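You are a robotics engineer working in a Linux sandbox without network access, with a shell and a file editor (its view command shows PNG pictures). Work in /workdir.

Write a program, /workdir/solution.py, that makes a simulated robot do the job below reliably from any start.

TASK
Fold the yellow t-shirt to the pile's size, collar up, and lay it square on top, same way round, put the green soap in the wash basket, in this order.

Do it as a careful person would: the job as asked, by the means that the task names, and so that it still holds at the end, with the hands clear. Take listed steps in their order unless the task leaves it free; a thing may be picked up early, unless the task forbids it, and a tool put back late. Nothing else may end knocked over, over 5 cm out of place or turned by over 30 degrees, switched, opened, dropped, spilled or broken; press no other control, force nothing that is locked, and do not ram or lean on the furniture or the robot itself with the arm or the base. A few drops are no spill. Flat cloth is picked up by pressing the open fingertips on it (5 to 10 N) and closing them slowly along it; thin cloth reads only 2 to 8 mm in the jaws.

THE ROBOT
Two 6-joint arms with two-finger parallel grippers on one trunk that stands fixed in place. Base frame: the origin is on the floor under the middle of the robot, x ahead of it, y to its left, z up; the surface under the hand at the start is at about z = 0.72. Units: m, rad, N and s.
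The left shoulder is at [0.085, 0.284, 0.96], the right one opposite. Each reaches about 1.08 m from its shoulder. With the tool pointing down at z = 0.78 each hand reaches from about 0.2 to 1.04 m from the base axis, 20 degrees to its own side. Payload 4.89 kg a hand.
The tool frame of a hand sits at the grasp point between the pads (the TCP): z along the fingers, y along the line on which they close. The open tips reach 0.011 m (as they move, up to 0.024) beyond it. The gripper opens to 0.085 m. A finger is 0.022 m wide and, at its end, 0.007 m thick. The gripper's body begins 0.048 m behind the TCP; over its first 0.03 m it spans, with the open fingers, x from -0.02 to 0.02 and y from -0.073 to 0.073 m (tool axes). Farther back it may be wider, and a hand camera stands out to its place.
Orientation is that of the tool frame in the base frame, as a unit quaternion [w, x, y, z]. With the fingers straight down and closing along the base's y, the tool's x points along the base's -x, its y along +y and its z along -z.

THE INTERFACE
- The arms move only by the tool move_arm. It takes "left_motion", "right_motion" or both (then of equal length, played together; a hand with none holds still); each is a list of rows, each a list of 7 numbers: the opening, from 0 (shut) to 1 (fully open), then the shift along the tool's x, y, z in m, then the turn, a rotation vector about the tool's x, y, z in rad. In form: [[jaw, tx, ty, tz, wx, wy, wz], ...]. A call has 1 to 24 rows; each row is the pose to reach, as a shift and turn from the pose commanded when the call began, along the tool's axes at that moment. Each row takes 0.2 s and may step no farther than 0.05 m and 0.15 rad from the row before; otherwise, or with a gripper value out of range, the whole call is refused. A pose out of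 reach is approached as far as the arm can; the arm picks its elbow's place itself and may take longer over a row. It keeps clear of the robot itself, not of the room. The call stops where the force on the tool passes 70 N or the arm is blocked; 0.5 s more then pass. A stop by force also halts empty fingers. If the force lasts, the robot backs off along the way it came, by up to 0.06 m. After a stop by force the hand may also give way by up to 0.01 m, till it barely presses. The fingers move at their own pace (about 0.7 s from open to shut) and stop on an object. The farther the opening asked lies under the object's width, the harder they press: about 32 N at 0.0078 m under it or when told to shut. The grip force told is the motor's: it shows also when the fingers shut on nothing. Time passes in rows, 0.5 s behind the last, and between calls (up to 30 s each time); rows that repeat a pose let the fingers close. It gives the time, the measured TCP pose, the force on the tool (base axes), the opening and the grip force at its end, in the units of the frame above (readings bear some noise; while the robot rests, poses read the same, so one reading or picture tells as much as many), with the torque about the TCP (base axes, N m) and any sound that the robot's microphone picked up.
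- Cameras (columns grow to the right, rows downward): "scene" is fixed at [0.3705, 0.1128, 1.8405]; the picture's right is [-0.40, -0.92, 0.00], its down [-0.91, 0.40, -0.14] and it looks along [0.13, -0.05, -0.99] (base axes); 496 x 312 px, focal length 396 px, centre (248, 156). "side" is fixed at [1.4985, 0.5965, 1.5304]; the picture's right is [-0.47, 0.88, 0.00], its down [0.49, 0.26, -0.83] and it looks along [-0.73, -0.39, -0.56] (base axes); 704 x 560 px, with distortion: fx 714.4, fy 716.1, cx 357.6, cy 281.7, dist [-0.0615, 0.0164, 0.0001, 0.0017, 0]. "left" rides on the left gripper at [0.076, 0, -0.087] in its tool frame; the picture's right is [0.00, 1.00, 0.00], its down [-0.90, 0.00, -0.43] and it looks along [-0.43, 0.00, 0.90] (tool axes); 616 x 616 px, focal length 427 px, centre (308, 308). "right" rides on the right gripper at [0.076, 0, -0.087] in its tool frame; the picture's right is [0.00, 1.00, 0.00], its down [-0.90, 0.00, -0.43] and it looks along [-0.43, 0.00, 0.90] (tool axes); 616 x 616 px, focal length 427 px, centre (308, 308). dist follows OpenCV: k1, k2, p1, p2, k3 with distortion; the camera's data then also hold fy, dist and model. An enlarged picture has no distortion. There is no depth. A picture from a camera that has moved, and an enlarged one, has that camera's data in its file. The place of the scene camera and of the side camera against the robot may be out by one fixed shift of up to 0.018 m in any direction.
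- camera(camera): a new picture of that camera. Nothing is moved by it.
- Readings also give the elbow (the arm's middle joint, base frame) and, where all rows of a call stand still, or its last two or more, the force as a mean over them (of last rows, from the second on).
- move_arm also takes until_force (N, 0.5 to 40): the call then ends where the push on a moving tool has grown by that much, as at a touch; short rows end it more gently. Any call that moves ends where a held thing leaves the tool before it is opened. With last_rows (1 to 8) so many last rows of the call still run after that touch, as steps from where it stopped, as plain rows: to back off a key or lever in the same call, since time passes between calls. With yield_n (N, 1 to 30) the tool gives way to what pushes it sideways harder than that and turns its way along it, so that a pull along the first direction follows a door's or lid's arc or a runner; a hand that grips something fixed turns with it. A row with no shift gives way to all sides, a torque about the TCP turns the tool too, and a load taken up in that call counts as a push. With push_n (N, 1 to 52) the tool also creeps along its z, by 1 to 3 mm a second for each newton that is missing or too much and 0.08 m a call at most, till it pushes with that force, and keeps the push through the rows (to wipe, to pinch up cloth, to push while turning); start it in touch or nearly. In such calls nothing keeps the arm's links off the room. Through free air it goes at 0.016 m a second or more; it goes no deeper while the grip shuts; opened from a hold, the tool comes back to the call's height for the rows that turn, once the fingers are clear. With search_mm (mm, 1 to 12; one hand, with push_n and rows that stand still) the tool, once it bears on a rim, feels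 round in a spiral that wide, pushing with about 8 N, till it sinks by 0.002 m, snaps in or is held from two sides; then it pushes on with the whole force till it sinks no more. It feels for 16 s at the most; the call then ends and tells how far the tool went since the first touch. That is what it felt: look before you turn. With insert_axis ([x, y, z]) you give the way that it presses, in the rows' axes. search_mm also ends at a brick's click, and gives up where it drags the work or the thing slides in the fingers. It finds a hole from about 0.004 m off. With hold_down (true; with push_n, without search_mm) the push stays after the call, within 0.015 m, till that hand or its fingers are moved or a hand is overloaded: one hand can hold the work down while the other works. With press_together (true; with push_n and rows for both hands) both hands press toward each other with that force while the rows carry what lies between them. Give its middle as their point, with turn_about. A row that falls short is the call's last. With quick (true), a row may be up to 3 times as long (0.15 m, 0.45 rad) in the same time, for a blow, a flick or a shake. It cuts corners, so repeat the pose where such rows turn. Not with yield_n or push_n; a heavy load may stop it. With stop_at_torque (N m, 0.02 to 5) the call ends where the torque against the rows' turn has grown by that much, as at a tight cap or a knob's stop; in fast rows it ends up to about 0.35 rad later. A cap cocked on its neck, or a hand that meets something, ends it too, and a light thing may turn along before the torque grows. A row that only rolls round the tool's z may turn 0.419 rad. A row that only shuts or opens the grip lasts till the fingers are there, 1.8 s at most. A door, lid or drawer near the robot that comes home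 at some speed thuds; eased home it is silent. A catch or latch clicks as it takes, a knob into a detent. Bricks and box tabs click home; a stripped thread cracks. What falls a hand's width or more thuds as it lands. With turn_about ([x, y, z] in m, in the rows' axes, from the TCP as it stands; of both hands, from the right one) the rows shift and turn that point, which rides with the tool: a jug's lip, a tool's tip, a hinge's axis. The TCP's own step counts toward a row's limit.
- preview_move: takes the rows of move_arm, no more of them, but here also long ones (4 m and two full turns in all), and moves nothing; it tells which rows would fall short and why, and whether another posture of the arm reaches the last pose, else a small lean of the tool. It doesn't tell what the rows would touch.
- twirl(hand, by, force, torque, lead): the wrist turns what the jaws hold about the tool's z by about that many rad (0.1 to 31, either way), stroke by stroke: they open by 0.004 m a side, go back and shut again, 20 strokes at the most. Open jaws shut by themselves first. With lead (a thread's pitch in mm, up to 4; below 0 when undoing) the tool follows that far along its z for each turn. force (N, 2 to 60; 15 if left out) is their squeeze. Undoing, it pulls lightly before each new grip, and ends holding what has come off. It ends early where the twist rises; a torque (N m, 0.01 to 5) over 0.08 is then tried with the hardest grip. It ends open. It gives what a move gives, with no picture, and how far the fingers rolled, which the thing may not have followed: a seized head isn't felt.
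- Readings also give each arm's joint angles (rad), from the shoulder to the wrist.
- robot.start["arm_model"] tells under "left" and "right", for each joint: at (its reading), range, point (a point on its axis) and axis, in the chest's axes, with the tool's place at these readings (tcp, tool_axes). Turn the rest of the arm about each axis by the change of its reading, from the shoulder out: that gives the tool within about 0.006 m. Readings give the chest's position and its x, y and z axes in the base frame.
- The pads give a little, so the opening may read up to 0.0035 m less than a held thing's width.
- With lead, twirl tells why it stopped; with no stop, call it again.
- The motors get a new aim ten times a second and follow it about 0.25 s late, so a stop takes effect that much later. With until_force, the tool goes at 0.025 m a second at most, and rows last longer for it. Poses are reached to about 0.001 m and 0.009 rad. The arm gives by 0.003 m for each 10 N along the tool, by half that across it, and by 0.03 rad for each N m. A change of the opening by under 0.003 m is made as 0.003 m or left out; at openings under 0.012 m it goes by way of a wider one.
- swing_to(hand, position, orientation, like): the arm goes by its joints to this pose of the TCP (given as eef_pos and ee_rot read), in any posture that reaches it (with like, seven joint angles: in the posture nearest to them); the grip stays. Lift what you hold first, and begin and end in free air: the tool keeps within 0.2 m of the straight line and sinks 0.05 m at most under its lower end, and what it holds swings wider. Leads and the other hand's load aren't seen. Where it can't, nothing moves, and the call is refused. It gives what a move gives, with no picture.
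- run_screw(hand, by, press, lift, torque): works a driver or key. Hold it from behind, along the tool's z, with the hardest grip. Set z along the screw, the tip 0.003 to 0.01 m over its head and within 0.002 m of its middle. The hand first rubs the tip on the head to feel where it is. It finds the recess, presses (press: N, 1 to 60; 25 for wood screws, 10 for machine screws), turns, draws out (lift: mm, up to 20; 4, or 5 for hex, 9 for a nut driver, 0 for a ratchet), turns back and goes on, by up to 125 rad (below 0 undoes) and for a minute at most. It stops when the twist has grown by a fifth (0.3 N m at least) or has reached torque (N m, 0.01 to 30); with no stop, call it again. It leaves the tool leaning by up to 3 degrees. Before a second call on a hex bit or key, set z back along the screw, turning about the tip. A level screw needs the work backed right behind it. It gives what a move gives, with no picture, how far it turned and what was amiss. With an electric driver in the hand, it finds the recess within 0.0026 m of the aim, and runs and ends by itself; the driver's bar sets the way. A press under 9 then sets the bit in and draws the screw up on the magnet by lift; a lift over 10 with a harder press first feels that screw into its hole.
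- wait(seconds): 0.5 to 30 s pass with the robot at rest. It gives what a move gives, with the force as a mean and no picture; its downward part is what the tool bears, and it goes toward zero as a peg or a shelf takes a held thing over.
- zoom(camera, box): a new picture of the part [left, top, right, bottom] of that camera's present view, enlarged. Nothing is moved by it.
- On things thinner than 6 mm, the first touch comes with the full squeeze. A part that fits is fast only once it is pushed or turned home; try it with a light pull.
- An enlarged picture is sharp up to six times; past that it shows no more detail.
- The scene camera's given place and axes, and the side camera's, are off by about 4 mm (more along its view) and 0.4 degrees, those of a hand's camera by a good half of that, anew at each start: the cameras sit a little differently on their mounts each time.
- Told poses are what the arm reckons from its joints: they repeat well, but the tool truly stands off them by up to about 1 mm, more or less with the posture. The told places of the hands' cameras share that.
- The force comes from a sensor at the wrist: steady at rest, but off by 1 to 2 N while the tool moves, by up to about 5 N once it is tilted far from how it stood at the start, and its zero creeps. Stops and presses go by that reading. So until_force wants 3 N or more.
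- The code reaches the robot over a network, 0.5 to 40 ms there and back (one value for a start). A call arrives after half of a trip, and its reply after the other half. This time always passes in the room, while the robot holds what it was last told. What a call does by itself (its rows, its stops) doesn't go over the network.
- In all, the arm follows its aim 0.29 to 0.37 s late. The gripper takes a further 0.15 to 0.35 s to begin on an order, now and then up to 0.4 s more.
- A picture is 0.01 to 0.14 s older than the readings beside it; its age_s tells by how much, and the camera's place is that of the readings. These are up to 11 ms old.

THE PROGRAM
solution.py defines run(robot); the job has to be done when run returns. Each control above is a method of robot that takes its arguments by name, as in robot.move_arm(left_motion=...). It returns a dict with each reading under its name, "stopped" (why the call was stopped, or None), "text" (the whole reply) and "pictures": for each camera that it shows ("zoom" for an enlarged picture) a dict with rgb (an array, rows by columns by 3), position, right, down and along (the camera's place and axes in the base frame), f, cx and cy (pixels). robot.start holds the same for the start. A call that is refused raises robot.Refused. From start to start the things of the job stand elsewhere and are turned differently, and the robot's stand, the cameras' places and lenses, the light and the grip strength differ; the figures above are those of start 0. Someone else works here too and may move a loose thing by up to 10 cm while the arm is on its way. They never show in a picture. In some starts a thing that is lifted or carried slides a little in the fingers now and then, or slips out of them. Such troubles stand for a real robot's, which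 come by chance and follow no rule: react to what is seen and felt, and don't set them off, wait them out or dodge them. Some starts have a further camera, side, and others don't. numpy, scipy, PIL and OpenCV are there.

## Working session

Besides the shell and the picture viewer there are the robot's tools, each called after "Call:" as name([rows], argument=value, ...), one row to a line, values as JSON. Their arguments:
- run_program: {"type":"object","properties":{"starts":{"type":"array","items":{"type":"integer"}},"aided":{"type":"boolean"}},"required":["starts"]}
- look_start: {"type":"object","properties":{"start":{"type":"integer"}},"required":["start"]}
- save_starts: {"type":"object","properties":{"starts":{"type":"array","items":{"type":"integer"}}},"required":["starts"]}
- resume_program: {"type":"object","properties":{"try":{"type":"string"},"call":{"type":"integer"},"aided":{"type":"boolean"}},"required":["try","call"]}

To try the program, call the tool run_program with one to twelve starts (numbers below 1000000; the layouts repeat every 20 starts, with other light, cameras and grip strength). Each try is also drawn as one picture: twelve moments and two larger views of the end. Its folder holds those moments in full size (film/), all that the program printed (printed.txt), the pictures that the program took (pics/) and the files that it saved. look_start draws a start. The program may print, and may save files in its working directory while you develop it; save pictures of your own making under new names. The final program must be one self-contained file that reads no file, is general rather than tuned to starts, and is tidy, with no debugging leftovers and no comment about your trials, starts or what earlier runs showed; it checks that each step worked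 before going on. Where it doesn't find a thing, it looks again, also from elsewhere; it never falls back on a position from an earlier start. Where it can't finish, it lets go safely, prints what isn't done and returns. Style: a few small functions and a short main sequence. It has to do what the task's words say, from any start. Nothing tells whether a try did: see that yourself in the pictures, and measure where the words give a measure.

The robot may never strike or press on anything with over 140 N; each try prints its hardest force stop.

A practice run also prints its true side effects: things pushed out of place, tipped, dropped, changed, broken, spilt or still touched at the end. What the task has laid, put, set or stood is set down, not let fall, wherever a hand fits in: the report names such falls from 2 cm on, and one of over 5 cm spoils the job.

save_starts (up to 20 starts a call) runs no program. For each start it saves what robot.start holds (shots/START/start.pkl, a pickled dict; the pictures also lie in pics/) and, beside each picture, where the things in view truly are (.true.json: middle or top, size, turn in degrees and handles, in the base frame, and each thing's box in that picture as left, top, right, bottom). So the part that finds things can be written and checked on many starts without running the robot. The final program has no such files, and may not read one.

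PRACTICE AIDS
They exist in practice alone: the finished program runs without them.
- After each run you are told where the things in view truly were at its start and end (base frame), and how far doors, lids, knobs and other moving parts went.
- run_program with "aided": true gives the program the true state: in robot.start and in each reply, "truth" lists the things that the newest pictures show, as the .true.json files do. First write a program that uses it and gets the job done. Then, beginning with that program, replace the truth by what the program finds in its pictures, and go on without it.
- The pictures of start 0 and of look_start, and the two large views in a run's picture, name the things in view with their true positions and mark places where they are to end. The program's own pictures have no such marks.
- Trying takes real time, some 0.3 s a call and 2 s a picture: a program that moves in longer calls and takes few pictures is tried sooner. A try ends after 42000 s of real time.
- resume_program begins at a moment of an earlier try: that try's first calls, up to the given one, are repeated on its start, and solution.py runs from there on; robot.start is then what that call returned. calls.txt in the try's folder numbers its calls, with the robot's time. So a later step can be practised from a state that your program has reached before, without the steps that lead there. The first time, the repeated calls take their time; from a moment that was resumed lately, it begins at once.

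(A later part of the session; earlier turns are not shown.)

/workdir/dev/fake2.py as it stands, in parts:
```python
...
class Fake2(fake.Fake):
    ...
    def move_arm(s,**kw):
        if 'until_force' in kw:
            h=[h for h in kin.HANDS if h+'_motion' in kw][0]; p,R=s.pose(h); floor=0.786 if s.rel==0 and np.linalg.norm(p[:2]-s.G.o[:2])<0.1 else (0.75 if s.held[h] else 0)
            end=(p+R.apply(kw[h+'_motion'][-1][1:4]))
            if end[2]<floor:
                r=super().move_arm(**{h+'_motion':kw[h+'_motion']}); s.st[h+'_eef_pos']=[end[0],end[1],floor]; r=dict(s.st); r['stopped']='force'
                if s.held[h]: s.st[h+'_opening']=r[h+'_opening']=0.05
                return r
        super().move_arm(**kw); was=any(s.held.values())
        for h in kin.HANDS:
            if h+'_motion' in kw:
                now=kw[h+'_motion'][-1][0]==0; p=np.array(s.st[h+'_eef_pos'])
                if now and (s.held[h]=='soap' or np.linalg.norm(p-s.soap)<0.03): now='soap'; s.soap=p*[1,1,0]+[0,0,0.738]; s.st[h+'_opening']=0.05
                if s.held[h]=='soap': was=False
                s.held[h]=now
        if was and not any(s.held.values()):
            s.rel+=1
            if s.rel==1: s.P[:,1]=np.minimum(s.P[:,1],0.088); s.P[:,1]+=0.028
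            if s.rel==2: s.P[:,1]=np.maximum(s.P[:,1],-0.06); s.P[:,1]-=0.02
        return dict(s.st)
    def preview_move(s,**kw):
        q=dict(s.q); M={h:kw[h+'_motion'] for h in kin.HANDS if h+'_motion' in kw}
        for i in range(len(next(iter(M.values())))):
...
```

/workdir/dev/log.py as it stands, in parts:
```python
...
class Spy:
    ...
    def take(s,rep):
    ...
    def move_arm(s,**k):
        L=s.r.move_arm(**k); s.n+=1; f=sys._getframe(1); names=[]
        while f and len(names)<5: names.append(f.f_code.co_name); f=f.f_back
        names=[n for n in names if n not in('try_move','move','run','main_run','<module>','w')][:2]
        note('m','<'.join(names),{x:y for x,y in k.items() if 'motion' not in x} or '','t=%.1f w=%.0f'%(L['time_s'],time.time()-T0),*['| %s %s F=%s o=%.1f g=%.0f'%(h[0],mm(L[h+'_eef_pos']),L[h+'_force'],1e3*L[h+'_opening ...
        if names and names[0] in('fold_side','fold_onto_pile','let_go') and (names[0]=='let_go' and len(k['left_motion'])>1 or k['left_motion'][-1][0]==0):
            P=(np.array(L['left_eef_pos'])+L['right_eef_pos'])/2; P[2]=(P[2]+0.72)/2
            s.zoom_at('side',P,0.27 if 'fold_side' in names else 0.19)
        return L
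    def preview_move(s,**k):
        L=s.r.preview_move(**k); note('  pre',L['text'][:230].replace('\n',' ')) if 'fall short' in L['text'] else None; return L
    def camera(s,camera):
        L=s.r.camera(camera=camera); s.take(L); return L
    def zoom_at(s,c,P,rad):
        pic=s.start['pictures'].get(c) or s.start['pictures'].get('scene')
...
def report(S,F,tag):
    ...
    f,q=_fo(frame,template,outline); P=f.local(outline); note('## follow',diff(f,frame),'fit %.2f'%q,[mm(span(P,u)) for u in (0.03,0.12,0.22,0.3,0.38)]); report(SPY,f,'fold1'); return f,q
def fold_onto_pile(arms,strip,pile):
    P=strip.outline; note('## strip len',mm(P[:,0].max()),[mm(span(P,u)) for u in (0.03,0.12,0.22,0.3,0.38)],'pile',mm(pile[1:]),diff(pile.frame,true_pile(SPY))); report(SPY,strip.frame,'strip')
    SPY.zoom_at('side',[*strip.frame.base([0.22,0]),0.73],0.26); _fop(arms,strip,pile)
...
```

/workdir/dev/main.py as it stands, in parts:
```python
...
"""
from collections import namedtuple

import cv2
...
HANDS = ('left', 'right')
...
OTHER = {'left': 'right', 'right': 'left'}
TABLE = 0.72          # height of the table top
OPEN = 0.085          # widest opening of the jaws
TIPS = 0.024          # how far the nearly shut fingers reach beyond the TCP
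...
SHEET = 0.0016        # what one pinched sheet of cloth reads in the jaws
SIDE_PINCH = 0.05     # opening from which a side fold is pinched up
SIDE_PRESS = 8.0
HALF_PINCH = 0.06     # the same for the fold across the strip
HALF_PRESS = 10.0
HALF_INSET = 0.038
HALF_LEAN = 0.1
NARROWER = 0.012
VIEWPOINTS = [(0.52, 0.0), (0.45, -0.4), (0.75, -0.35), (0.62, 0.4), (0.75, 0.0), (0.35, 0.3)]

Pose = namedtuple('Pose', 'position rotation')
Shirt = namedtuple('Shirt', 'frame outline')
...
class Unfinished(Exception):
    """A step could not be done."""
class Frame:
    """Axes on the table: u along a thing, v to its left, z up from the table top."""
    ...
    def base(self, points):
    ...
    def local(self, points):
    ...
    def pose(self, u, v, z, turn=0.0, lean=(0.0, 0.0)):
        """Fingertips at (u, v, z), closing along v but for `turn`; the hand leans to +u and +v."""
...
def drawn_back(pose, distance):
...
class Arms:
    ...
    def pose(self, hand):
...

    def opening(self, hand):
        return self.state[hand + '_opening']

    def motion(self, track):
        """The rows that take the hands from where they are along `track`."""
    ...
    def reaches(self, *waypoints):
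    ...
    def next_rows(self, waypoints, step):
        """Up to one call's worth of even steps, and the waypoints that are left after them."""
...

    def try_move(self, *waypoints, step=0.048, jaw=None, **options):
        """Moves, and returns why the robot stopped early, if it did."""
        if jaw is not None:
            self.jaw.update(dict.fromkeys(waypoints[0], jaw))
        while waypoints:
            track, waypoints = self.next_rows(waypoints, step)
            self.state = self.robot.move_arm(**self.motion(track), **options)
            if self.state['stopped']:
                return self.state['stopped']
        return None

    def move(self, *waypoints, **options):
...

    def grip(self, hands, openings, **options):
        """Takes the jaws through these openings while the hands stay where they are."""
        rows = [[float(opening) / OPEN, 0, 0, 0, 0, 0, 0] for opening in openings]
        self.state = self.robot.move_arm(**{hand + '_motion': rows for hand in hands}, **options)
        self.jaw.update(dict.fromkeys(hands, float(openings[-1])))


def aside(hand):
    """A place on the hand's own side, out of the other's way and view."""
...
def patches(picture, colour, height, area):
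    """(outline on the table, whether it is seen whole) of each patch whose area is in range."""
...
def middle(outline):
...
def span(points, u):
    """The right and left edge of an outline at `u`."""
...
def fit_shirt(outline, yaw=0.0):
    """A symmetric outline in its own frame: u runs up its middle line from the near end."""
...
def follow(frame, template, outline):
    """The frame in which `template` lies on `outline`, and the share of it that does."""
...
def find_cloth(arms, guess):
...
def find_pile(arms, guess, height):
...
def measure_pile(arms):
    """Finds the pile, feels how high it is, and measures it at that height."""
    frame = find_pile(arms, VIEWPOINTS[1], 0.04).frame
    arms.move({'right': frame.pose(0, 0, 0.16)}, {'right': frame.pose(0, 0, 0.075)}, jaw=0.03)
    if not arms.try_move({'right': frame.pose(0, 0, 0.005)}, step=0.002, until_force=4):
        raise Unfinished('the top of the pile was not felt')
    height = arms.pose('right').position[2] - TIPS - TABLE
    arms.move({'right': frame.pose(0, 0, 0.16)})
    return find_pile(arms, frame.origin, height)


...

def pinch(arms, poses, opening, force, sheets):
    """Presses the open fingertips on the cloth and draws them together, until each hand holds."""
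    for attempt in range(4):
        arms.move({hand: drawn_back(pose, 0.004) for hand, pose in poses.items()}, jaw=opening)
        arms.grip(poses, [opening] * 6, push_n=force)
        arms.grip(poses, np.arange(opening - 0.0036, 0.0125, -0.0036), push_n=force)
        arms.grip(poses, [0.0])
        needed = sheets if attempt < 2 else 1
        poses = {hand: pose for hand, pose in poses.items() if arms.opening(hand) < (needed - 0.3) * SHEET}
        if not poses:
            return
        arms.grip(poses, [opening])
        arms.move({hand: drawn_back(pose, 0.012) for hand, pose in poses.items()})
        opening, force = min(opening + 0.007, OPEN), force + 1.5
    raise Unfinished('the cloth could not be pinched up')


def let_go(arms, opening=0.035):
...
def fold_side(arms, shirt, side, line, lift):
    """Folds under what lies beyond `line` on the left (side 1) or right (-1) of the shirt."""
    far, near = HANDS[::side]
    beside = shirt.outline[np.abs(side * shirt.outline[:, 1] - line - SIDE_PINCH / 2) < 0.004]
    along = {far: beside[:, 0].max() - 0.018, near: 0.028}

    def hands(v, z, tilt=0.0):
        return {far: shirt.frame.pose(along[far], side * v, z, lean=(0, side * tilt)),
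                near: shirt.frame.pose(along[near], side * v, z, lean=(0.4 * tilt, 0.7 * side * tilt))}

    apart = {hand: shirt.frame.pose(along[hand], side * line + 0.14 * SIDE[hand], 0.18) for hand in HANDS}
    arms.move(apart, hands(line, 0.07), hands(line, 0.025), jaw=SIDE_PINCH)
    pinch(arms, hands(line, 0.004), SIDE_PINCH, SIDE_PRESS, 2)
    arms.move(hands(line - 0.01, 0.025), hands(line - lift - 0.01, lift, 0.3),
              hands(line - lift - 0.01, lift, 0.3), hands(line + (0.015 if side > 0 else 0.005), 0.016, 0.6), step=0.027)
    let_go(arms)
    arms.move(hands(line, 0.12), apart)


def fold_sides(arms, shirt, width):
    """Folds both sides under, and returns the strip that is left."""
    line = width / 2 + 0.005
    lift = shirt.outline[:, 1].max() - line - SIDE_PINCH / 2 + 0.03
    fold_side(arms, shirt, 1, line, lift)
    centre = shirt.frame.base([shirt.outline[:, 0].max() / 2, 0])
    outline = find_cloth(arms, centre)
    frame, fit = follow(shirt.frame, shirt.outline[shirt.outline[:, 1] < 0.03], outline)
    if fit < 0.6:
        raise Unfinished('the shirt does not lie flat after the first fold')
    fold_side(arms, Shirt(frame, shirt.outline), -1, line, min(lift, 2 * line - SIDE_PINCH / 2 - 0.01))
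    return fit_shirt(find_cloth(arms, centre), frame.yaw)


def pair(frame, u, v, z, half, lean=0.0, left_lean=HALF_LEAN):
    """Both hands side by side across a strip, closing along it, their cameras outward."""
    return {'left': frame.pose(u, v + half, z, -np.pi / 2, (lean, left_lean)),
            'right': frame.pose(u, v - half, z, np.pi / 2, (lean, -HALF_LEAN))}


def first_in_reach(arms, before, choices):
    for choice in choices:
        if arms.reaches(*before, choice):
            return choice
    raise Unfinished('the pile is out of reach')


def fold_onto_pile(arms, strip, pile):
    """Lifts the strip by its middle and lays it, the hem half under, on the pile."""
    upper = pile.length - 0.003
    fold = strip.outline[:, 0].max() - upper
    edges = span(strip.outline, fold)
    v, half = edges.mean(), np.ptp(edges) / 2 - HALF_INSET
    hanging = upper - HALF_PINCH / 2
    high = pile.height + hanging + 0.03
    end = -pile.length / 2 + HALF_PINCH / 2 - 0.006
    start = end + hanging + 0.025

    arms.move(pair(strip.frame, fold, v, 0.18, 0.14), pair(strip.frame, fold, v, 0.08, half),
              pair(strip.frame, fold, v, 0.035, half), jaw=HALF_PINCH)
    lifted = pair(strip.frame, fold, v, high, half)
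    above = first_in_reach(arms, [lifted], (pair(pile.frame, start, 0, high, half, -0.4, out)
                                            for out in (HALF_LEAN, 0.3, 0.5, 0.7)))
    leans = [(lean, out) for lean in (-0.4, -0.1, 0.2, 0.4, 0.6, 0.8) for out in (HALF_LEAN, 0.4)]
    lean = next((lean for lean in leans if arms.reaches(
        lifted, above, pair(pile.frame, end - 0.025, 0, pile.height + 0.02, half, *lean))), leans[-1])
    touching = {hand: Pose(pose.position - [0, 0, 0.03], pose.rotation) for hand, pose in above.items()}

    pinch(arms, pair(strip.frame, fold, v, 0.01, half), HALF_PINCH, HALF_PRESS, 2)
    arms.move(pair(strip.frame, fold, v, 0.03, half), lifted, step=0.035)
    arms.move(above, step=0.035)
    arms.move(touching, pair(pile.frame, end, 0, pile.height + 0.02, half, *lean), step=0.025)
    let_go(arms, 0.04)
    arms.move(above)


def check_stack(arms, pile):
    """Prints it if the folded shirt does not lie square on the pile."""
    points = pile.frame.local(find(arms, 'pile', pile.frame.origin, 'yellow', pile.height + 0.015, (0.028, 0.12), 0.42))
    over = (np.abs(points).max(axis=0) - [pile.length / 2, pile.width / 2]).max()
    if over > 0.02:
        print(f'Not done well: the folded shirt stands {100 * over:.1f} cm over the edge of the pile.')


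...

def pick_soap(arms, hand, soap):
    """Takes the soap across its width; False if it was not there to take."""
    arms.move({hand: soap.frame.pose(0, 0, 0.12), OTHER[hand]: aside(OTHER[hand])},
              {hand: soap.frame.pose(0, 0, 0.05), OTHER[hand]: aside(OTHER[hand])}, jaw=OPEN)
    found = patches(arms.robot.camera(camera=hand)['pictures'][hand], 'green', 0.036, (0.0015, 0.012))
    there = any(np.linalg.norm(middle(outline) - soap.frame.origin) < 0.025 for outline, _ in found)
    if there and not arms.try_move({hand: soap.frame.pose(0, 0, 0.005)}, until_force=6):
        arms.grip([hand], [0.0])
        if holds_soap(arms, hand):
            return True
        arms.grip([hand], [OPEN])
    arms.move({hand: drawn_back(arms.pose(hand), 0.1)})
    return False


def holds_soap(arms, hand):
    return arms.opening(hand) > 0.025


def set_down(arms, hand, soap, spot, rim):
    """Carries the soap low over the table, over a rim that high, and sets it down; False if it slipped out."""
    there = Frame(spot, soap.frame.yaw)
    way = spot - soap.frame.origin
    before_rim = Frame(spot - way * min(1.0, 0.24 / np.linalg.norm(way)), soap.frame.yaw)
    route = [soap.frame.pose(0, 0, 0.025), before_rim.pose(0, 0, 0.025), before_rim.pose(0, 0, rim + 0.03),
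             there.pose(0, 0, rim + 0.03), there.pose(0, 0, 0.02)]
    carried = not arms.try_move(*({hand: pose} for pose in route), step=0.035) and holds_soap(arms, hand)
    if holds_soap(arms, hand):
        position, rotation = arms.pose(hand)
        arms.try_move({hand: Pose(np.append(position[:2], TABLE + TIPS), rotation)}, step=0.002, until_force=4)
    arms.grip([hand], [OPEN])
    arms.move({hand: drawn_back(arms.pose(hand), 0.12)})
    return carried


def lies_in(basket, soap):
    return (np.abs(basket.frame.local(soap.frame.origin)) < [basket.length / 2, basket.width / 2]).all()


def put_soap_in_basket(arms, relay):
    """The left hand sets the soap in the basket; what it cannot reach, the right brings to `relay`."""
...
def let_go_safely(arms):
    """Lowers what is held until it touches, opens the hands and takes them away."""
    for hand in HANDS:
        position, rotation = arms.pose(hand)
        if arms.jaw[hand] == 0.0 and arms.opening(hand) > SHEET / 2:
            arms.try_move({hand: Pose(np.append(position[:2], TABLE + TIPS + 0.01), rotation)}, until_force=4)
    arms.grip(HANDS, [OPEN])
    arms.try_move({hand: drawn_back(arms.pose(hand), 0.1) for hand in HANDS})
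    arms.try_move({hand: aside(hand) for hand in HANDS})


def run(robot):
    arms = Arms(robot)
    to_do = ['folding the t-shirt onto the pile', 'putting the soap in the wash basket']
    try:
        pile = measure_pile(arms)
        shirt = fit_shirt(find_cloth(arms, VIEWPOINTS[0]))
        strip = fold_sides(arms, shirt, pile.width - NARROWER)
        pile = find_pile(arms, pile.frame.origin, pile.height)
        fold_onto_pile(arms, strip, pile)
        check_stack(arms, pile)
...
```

```bash
cd /workdir; cp dev/main.py dev/main_008.py; python - <<'EOF'
import re
s=open('dev/main.py').read()
def rep(a,b):
    global s
    assert s.count(a)==1,(s.count(a),a); s=s.replace(a,b)
rep('''from collections import namedtuple
''','''import re
from collections import namedtuple
''')
rep('''SIDE_PINCH = 0.05     # opening from which a side fold is pinched up
SIDE_PRESS = 8.0
HALF_PINCH = 0.06     # the same for the fold across the strip
HALF_PRESS = 10.0
HALF_INSET = 0.038
HALF_LEAN = 0.1
NARROWER = 0.012
VIEWPOINTS''','''SIDE_PINCH = 0.045    # opening from which a side fold is pinched up
SIDE_PRESS = 8.0      # and the force on the fingertips meanwhile
HALF_PINCH = 0.06     # the same for the fold across the strip
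HALF_PRESS = 10.0
HALF_APART = 0.046    # each hand's distance from the middle of the strip at that fold
HALF_LEAN = 0.14      # and its outward lean, which keeps the wrists apart
SPRING = 0.021        # how much wider the side folds become as they relax
VIEWPOINTS''')
rep('''    def try_move(self, *waypoints, step=0.048, jaw=None, **options):
        """Moves, and returns why the robot stopped early, if it did."""
        if jaw is not None:
            self.jaw.update(dict.fromkeys(waypoints[0], jaw))
        while waypoints:
            track, waypoints = self.next_rows(waypoints, step)
            self.state = self.robot.move_arm(**self.motion(track), **options)
            if self.state['stopped']:
                return self.state['stopped']
        return None
''','''    def rows_left(self, rows):
        """The rows still to play, if the call ended only because cloth shifted between the fingers."""
        stop = re.search(r'row (\\d+) \\((\\w+) hand\\): the held thing left', self.state['stopped'] or '')
        return rows[int(stop[1]) - 1:] if stop and self.holds(stop[2]) else []

    def try_move(self, *waypoints, step=0.048, jaw=None, **options):
        """Moves, and returns why the robot stopped early, if it did."""
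        if jaw is not None:
            self.jaw.update(dict.fromkeys(waypoints[0], jaw))
        while waypoints:
            track, waypoints = self.next_rows(waypoints, step)
            self.state = self.robot.move_arm(**self.motion(track), **options)
            if self.state['stopped'] and not self.rows_left(track):
                return self.state['stopped']
            waypoints = (*self.rows_left(track), *waypoints)
        return None
''')
rep('''        self.state = self.robot.move_arm(**{hand + '_motion': rows for hand in hands}, **options)
        self.jaw''','''        while rows:
            self.state = self.robot.move_arm(**{hand + '_motion': rows for hand in hands}, **options)
            rows = self.rows_left(rows)
        self.jaw''')
rep('''    def opening(self, hand):
        return self.state[hand + '_opening']
''','''    def holds(self, hand, thickness=SHEET / 2):
        return self.state[hand + '_opening'] > thickness
''')
rep('''    frame = find_pile(arms, VIEWPOINTS[1], 0.04).frame
    arms.move({'right': frame.pose(0, 0, 0.16)}, {'right': frame.pose(0, 0, 0.075)}, jaw=0.03)
    if not arms.try_move({'right': frame.pose(0, 0, 0.005)}, step=0.002, until_force=4):
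        raise Unfinished('the top of the pile was not felt')
    height = arms.pose('right').position[2] - TIPS - TABLE
    arms.move({'right': frame.pose(0, 0, 0.16)})
    return find_pile(arms, frame.origin, height)
''','''    pile = find_pile(arms, VIEWPOINTS[1], 0.04)
    for _ in range(3):
        frame = pile.frame
        arms.move({'right': frame.pose(0, 0, 0.16)}, {'right': frame.pose(0, 0, 0.075)}, jaw=0.03)
        felt = arms.try_move({'right': frame.pose(0, 0, 0.005)}, step=0.002, until_force=4)
        height = arms.tips('right') if felt else pile.height
        arms.move({'right': frame.pose(0, 0, 0.16)})
        pile = find_pile(arms, frame.origin, height)
        if felt and np.linalg.norm(pile.frame.origin - frame.origin) < 0.03:
            return pile
    raise Unfinished('the top of the pile was not felt')
''')
rep('''    def holds(self, hand,''','''    def tips(self, hand):
        """How high the fingertips of an upright hand are above the table."""
        return self.pose(hand).position[2] - TIPS - TABLE

    def holds(self, hand,''')
rep('def pinch(arms, poses, opening, force, sheets):','def pinch(arms, poses, opening, force):')
rep('''        needed = sheets if attempt < 2 else 1
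        poses = {hand: pose for hand, pose in poses.items() if arms.opening(hand) < (needed - 0.3) * SHEET}
''','''        enough = SHEET * (1.7 if attempt < 2 else 0.7)
        poses = {hand: pose for hand, pose in poses.items() if not arms.holds(hand, enough)}
''')
rep('''SIDE_PINCH, SIDE_PRESS, 2)
    arms.move(hands(line - 0.01, 0.025), hands(line - lift - 0.01, lift, 0.3),
              hands(line - lift - 0.01, lift, 0.3), hands(line + (0.015 if side > 0 else 0.005), 0.016, 0.6), step=0.027)
''','''SIDE_PINCH, SIDE_PRESS)
    lifted, laid = hands(line - lift - 0.01, lift, 0.3), hands(line + 0.01 + 0.005 * side, 0.016, 0.6)
    if arms.try_move(hands(line - 0.01, 0.025), lifted, lifted, laid, step=0.027):
        arms.move(laid, step=0.027)
''')
a=s.index('def fold_sides'); b=s.index('def pair(')
s=s[:a]+'''def fold_sides(arms, shirt, width):
    """Folds both sides under, and returns the strip that is left."""
    frame, outline = shirt
    line = (width - SPRING) / 2 + 0.005
    lifts = {1: outline[:, 1].max() - line + 0.03, -1: 2 * line - 0.01}     # the second spares the first fold
    for side in (1, -1):
        template = outline[side * outline[:, 1] < 0.03]
        for _ in range(3):
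            fold_side(arms, Shirt(frame, shirt.outline), side, line, min(lifts[1], lifts[side]) - SIDE_PINCH / 2)
            seen = find_cloth(arms, frame.base([middle(outline)[0], 0]))
            frame, fit = follow(frame, template, seen)
            outline = frame.local(seen)
            if fit < 0.5:
                raise Unfinished('the shirt no longer lies flat')
            if (side * outline[:, 1]).max() < line + 0.045:
                break
        else:
            raise Unfinished('a side of the shirt would not fold under')
    return fit_shirt(seen, frame.yaw)


'''+s[b:]
rep('''def pair(frame, u, v, z, half, lean=0.0, left_lean=HALF_LEAN):
    """Both hands side by side across a strip, closing along it, their cameras outward."""
    return {'left': frame.pose(u, v + half, z, -np.pi / 2, (lean, left_lean)),
            'right': frame.pose(u, v - half, z, np.pi / 2, (lean, -HALF_LEAN))}
''','''def pair(frame, u, z, lean=0.0, left_lean=HALF_LEAN, apart=HALF_APART):
    """Both hands side by side across a strip, closing along it, their cameras outward."""
    return {'left': frame.pose(u, apart, z, -np.pi / 2, (lean, left_lean)),
            'right': frame.pose(u, -apart, z, np.pi / 2, (lean, -HALF_LEAN))}
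''')
a=s.index('def first_in_reach'); b=s.index('def check_stack')
s=s[:a]+'''def first_in_reach(arms, before, choices):
    """The first of these waypoints that the arms reach by way of `before`."""
    for choice in choices:
        if arms.reaches(*before, choice):
            return choice
    raise Unfinished('the pile is out of reach')


def carry_cloth(arms, *waypoints, step=0.035):
    arms.move(*waypoints, step=step)
    if not all(map(arms.holds, HANDS)):
        raise Unfinished('the shirt slipped out of the fingers')


def fold_onto_pile(arms, strip, pile):
    """Lifts the strip by its middle and lays it, the hem half under, on the pile."""
    upper = pile.length + 0.002
    u = strip.outline[:, 0].max() - upper
    fold = Frame(strip.frame.base([u, span(strip.outline, u).mean()]), strip.frame.yaw)
    hanging = upper - HALF_PINCH / 2
    high = pile.height + hanging + 0.03
    end = -pile.length / 2 + HALF_PINCH / 2 - 0.006
    start = end + hanging + 0.025

    arms.move(pair(fold, 0, 0.18, apart=0.14), pair(fold, 0, 0.08), pair(fold, 0, 0.035), jaw=HALF_PINCH)
    lifted = pair(fold, 0, high)
    above = first_in_reach(arms, [lifted], (pair(pile.frame, start, high, -0.4, out)
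                                            for out in (HALF_LEAN, 0.3, 0.5, 0.7)))
    leans = [(lean, out) for lean in (-0.4, -0.1, 0.2, 0.4, 0.6, 0.8) for out in (HALF_LEAN, 0.4)]
    lean = next((lean for lean in leans if arms.reaches(
        lifted, above, pair(pile.frame, end - 0.025, pile.height + 0.02, *lean))), leans[-1])
    touching = {hand: Pose(pose.position - [0, 0, 0.03], pose.rotation) for hand, pose in above.items()}

    pinch(arms, pair(fold, 0, 0.01), HALF_PINCH, HALF_PRESS)
    carry_cloth(arms, pair(fold, 0, 0.03), lifted)
    carry_cloth(arms, above)
    arms.move(touching, pair(pile.frame, end, pile.height + 0.02, *lean), step=0.025)
    let_go(arms, 0.04)
    arms.move(above)


'''+s[b:]
rep("    if over > 0.02:","    if over > 0.025:")
a=s.index('def pick_soap'); b=s.index('def lies_in')
s=s[:a]+'''def pick_soap(arms, hand, soap):
    """Takes the soap across its width; False if it was not there to take."""
    opening = min(soap.width + 0.022, OPEN)
    arms.move({hand: soap.frame.pose(0, 0, 0.12), OTHER[hand]: aside(OTHER[hand])},
              {hand: soap.frame.pose(0, 0, 0.05), OTHER[hand]: aside(OTHER[hand])}, jaw=opening)
    found = patches(arms.robot.camera(camera=hand)['pictures'][hand], 'green', 0.036, (0.0015, 0.012))
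    there = any(np.linalg.norm(middle(outline) - soap.frame.origin) < 0.025 for outline, _ in found)
    if there and not arms.try_move({hand: soap.frame.pose(0, 0, 0.005)}, until_force=6):
        arms.grip([hand], [0.0])
        if arms.holds(hand, soap.width / 2):
            return True
        arms.grip([hand], [opening])
    arms.move({hand: drawn_back(arms.pose(hand), 0.1)})
    return False


def lower(arms, hand, height=0.0):
    """Lowers an upright hand until what it holds touches something."""
    position, rotation = arms.pose(hand)
    arms.try_move({hand: Pose(np.append(position[:2], TABLE + TIPS + height), rotation)}, step=0.002, until_force=4)


def set_down(arms, hand, soap, spot, rim):
    """Carries the soap low over the table, then over a rim that high, and sets it down at `spot`.

    False if it slipped out on the way, or came down on the rim and was taken back.
    """
    there = Frame(spot, soap.frame.yaw)
    way = spot - soap.frame.origin
    before_rim = Frame(spot - way * min(1.0, 0.27 / np.linalg.norm(way)), soap.frame.yaw)
    route = [{hand: pose} for pose in (soap.frame.pose(0, 0, 0.025), before_rim.pose(0, 0, 0.025),
                                       before_rim.pose(0, 0, rim + 0.025), there.pose(0, 0, rim + 0.025))]
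    carried = not arms.try_move(*route, step=0.035)
    if arms.holds(hand):
        lower(arms, hand)
    if arms.holds(hand) and arms.tips(hand) > 0.035:
        carried = False
        arms.try_move(*route[:0:-1], step=0.035)
        lower(arms, hand)
    carried = carried and arms.holds(hand)
    arms.grip([hand], [min(soap.width + 0.022, OPEN)])
    arms.move({hand: drawn_back(arms.pose(hand), 0.12)})
    return carried


'''+s[b:]
rep('''        position, rotation = arms.pose(hand)
        if arms.jaw[hand] == 0.0 and arms.opening(hand) > SHEET / 2:
            arms.try_move({hand: Pose(np.append(position[:2], TABLE + TIPS + 0.01), rotation)}, until_force=4)
''','''        if arms.jaw[hand] == 0.0 and arms.holds(hand):
            lower(arms, hand, 0.01)
''')
rep("pile.width - NARROWER)","pile.width)")
open('dev/main.py','w').write(s)
EOF
grep -n 'opening(' dev/main.py; grep -n 'soap.width' dev/main.py
```

```text
435:    opening = min(soap.width + 0.022, OPEN)
442:        if arms.holds(hand, soap.width / 2):
473:    arms.grip([hand], [min(soap.width + 0.022, OPEN)])
```

```bash
cd /workdir; python - <<'EOF'
s=open('dev/main.py').read()
def rep(a,b):
    global s
    assert s.count(a)==1,(s.count(a),a); s=s.replace(a,b)
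a=s.index('def lower('); b=s.index('def set_down')
s=s[:a]+s[b:]
rep('''    def grip(self, hands''','''    def lower(self, hands, height=0.0):
        """Goes straight down until the hands or what they hold touch something."""
        down = [0, 0, min(map(self.tips, hands)) - height]
        goal = {hand: Pose(self.pose(hand).position - down, self.pose(hand).rotation) for hand in hands}
        return self.try_move(goal, step=0.002, until_force=4)

    def grip(self, hands''')
rep("felt = arms.try_move({'right': frame.pose(0, 0, 0.005)}, step=0.002, until_force=4)","felt = arms.lower(['right'], 0.005)")
s=s.replace("        lower(arms, hand)\n","        arms.lower([hand])\n")
rep('''    for hand in HANDS:
        if arms.jaw[hand] == 0.0 and arms.holds(hand):
            lower(arms, hand, 0.01)
''','''    holding = [hand for hand in HANDS if arms.jaw[hand] == 0.0 and arms.holds(hand)]
    if holding:
        arms.lower(holding, 0.01)
''')
open('dev/main.py','w').write(s)
s=open('dev/log.py').read()
rep("names[0] in('fold_side','fold_onto_pile','let_go')","names[0] in('fold_side','fold_onto_pile','let_go','carry_cloth')")
rep('''else 0.19)
        return L''','''else 0.19)
            if names[0]=='carry_cloth':
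                d=np.subtract(L['left_eef_pos'],L['right_eef_pos']); F=PILE.frame if P[1]<-0.2 else Frame(P[:2],np.arctan2(d[1],d[0])-np.pi/2)
                report(s,F,'hang')
                if WAIT and P[1]<-0.2:
                    L=s.r.wait(seconds=WAIT); s.zoom_at('side',P,0.19); report(s,F,'hang2')
        return L''')
rep("def fold_onto_pile(arms,strip,pile):\n","WAIT=0; SLIP=None\ndef fold_onto_pile(arms,strip,pile):\n    global PILE; PILE=pile\n")
rep('''        L=s.r.move_arm(**k); s.n+=1; f=sys._getframe(1); names=[]
''','''        global SLIP
        if SLIP and sys._getframe(2).f_code.co_name=='fold_side' and k['left_motion'][0][0]==0 and len(k['left_motion'])>12 and sys._getframe(2).f_locals['side']==SLIP[0]:
            for r in k[SLIP[1]+'_motion'][SLIP[2]:]: r[0]=0.3
            SLIP=None
        L=s.r.move_arm(**k); s.n+=1; f=sys._getframe(1); names=[]
''')
rep("if n not in('try_move',","if n not in('lower','try_move',")
open('dev/log.py','w').write(s)
s=open('dev/fake2.py').read()
rep("        return dict(s.st)\n    def preview","        return dict(s.st)\n    def wait(s,seconds): return dict(s.st)\n    def preview")
open('dev/fake2.py','w').write(s)
EOF
cat > dev/v1.py <<'EOF'
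def V(sp,spring,hp=0.06,**k): return dict(SIDE_PINCH=sp,SPRING=spring,HALF_PINCH=hp,**k)
VARIANTS={2000:V(.04,.018,WAIT=1.5),2003:V(.045,.021),2005:V(.05,.025,WAIT=1.5),2010:V(.04,.018),2011:V(.045,.021,WAIT=1.5),2012:V(.05,.025),
 2013:V(.04,.018,.07,WAIT=1.5),2015:V(.045,.021,.07),2016:V(.05,.025,.07,WAIT=1.5),2019:V(.045,.021),2022:V(.045,.021,WAIT=1.5),2018:V(.045,.021,SLIP=(1,'left',4))}
EOF
cat dev/main.py dev/log.py dev/v1.py > solution.py; sed -n 1,200p dev/fake.py | head -50; (time python dev/fake2.py 2000 2005 2016 2019) 2>&1 | tail -40
```

```text
"""kinematic stand-in for the robot: checks row limits, reach and arm clearance"""
import sys,os; sys.path.insert(0,'/workdir/dev')
import kin,pickle,json,glob,numpy as np
from scipy.spatial.transform import Rotation as Rot
class Refused(Exception): pass
class Fake:
    Refused=Refused
    def __init__(s,n,verbose=True):
        s.start=pickle.load(open(f'/workdir/shots/{n%20}/start.pkl','rb')); T={}
        for f in glob.glob(f'/workdir/shots/{n%20}/pics/*.true.json'):
            for t in json.load(open(f))['things']: t.pop('box',None); T[json.dumps(t)]=t
        s.start['truth']=list(T.values()); s.st=dict(s.start); s.q={h:np.array(s.st[h+'_joint angles'])[kin.IDX] for h in kin.HANDS}; s.n=0; s.v=verbose
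    def pose(s,h):
        q=s.st[h+'_ee_rot']; return np.array(s.st[h+'_eef_pos']),Rot.from_quat([*q[1:],q[0]])
    def move_arm(s,**kw):
        s.n+=1; M={h:kw[h+'_motion'] for h in kin.HANDS if h+'_motion' in kw}; P={h:s.pose(h) for h in M}; N=len(next(iter(M.values()))); worst=(1,); err=(0,)
        assert N<=24
        for h,rows in M.items():
            a=np.vstack([np.zeros(7),rows]); assert len(rows)==N and a[:,0].min()>=0 and a[:,0].max()<=1
            assert np.linalg.norm(np.diff(a[:,1:4],axis=0),axis=1).max()<=0.05,'step'
            R=Rot.from_rotvec(a[:,4:]); assert (R[:-1].inv()*R[1:]).magnitude().max()<=0.15,'turn'
        for i in sorted({*range(1,N,3),N-1}):
            for h,rows in M.items():
                p=P[h][0]+P[h][1].apply(rows[i][1:4]); R=P[h][1]*Rot.from_rotvec(rows[i][4:]); s.q[h],e=kin.ik(h,p,R,s.q[h]); err=max(err,(e,h,np.round(p,2).tolist()))
                x=R.as_quat(); s.st[h+'_eef_pos']=list(np.round(p,4)); s.st[h+'_ee_rot']=[x[3],*x[:3]]; s.st[h+'_opening']=max(0.004,rows[i][0]*0.085)
            worst=min(worst,kin.clear(s.q['left'],s.q['right']))
        s.st['time_s']+=N*0.2+0.5
        if err[0]>0.002 or worst[0]<0.045: print('  call',s.n,sys._getframe(2).f_back.f_code.co_name,sys._getframe(2).f_back.f_lineno,'err %.0f'%(err[0]*1e3),err[1:] if err[0]>0.002 else '','clear %.0f'%(worst[0]*1e3),worst[1:])
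        return dict(s.st)
    def camera(s,camera): return dict(s.st)
    def zoom(s,camera,box): return {'pictures':{'zoom':None}}
  call 37 grip 149 err 0  clear 40 ('w3', 'w3')
  call 39 try_move 128 err 0  clear 39 ('w3', 'w3')
  t=123 calls 63 soap [0.59 0.43 0.74]
layout 2005
  call 30 try_move 128 err 0  clear 40 ('w3', 'w3')
  call 31 try_move 128 err 0  clear 41 ('w3', 'w3')
  call 32 grip 149 err 0  clear 41 ('w3', 'w3')
  call 33 grip 149 err 0  clear 41 ('w3', 'w3')
  call 34 grip 149 err 0  clear 41 ('w3', 'w3')
  call 35 try_move 128 err 0  clear 40 ('w3', 'w3')
  call 37 try_move 128 err 0  clear 40 ('w3', 'w3')
  call 38 grip 149 err 0  clear 40 ('w3', 'w3')
  t=130 calls 65 soap [0.69 0.33 0.74]
layout 2016
  call 29 try_move 128 err 0  clear 40 ('w3', 'w3')
  call 30 try_move 128 err 0  clear 41 ('w3', 'w3')
  call 31 grip 149 err 0  clear 41 ('w3', 'w3')
  call 32 grip 149 err 0  clear 41 ('w3', 'w3')
  call 33 grip 149 err 0  clear 41 ('w3', 'w3')
  call 34 try_move 128 err 0  clear 40 ('w3', 'w3')
  call 35 try_move 128 err 2  clear 39 ('w3', 'w3')
  call 36 try_move 128 err 0  clear 39 ('w3', 'w3')
  call 37 grip 149 err 0  clear 40 ('w3', 'w3')
  call 39 try_move 128 err 2  clear 40 ('w3', 'w3')
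  t=126 calls 64 soap [0.69 0.38 0.74]
layout 2019
  call 29 try_move 128 err 0  clear 40 ('w3', 'w3')
  call 30 try_move 128 err 0  clear 41 ('w3', 'w3')
  call 31 grip 149 err 0  clear 41 ('w3', 'w3')
  call 32 grip 149 err 0  clear 41 ('w3', 'w3')
  call 33 grip 149 err 0  clear 41 ('w3', 'w3')
  call 34 try_move 128 err 0  clear 40 ('w3', 'w3')
  call 35 try_move 128 err 0  clear 43 ('w3', 'w3')
  call 36 try_move 128 err 0  clear 40 ('w3', 'w3')
  call 37 grip 149 err 0  clear 40 ('w3', 'w3')
  t=128 calls 64 soap [0.69 0.33 0.74]

real	0m13.521s
user	0m13.315s
sys	0m0.277s
```

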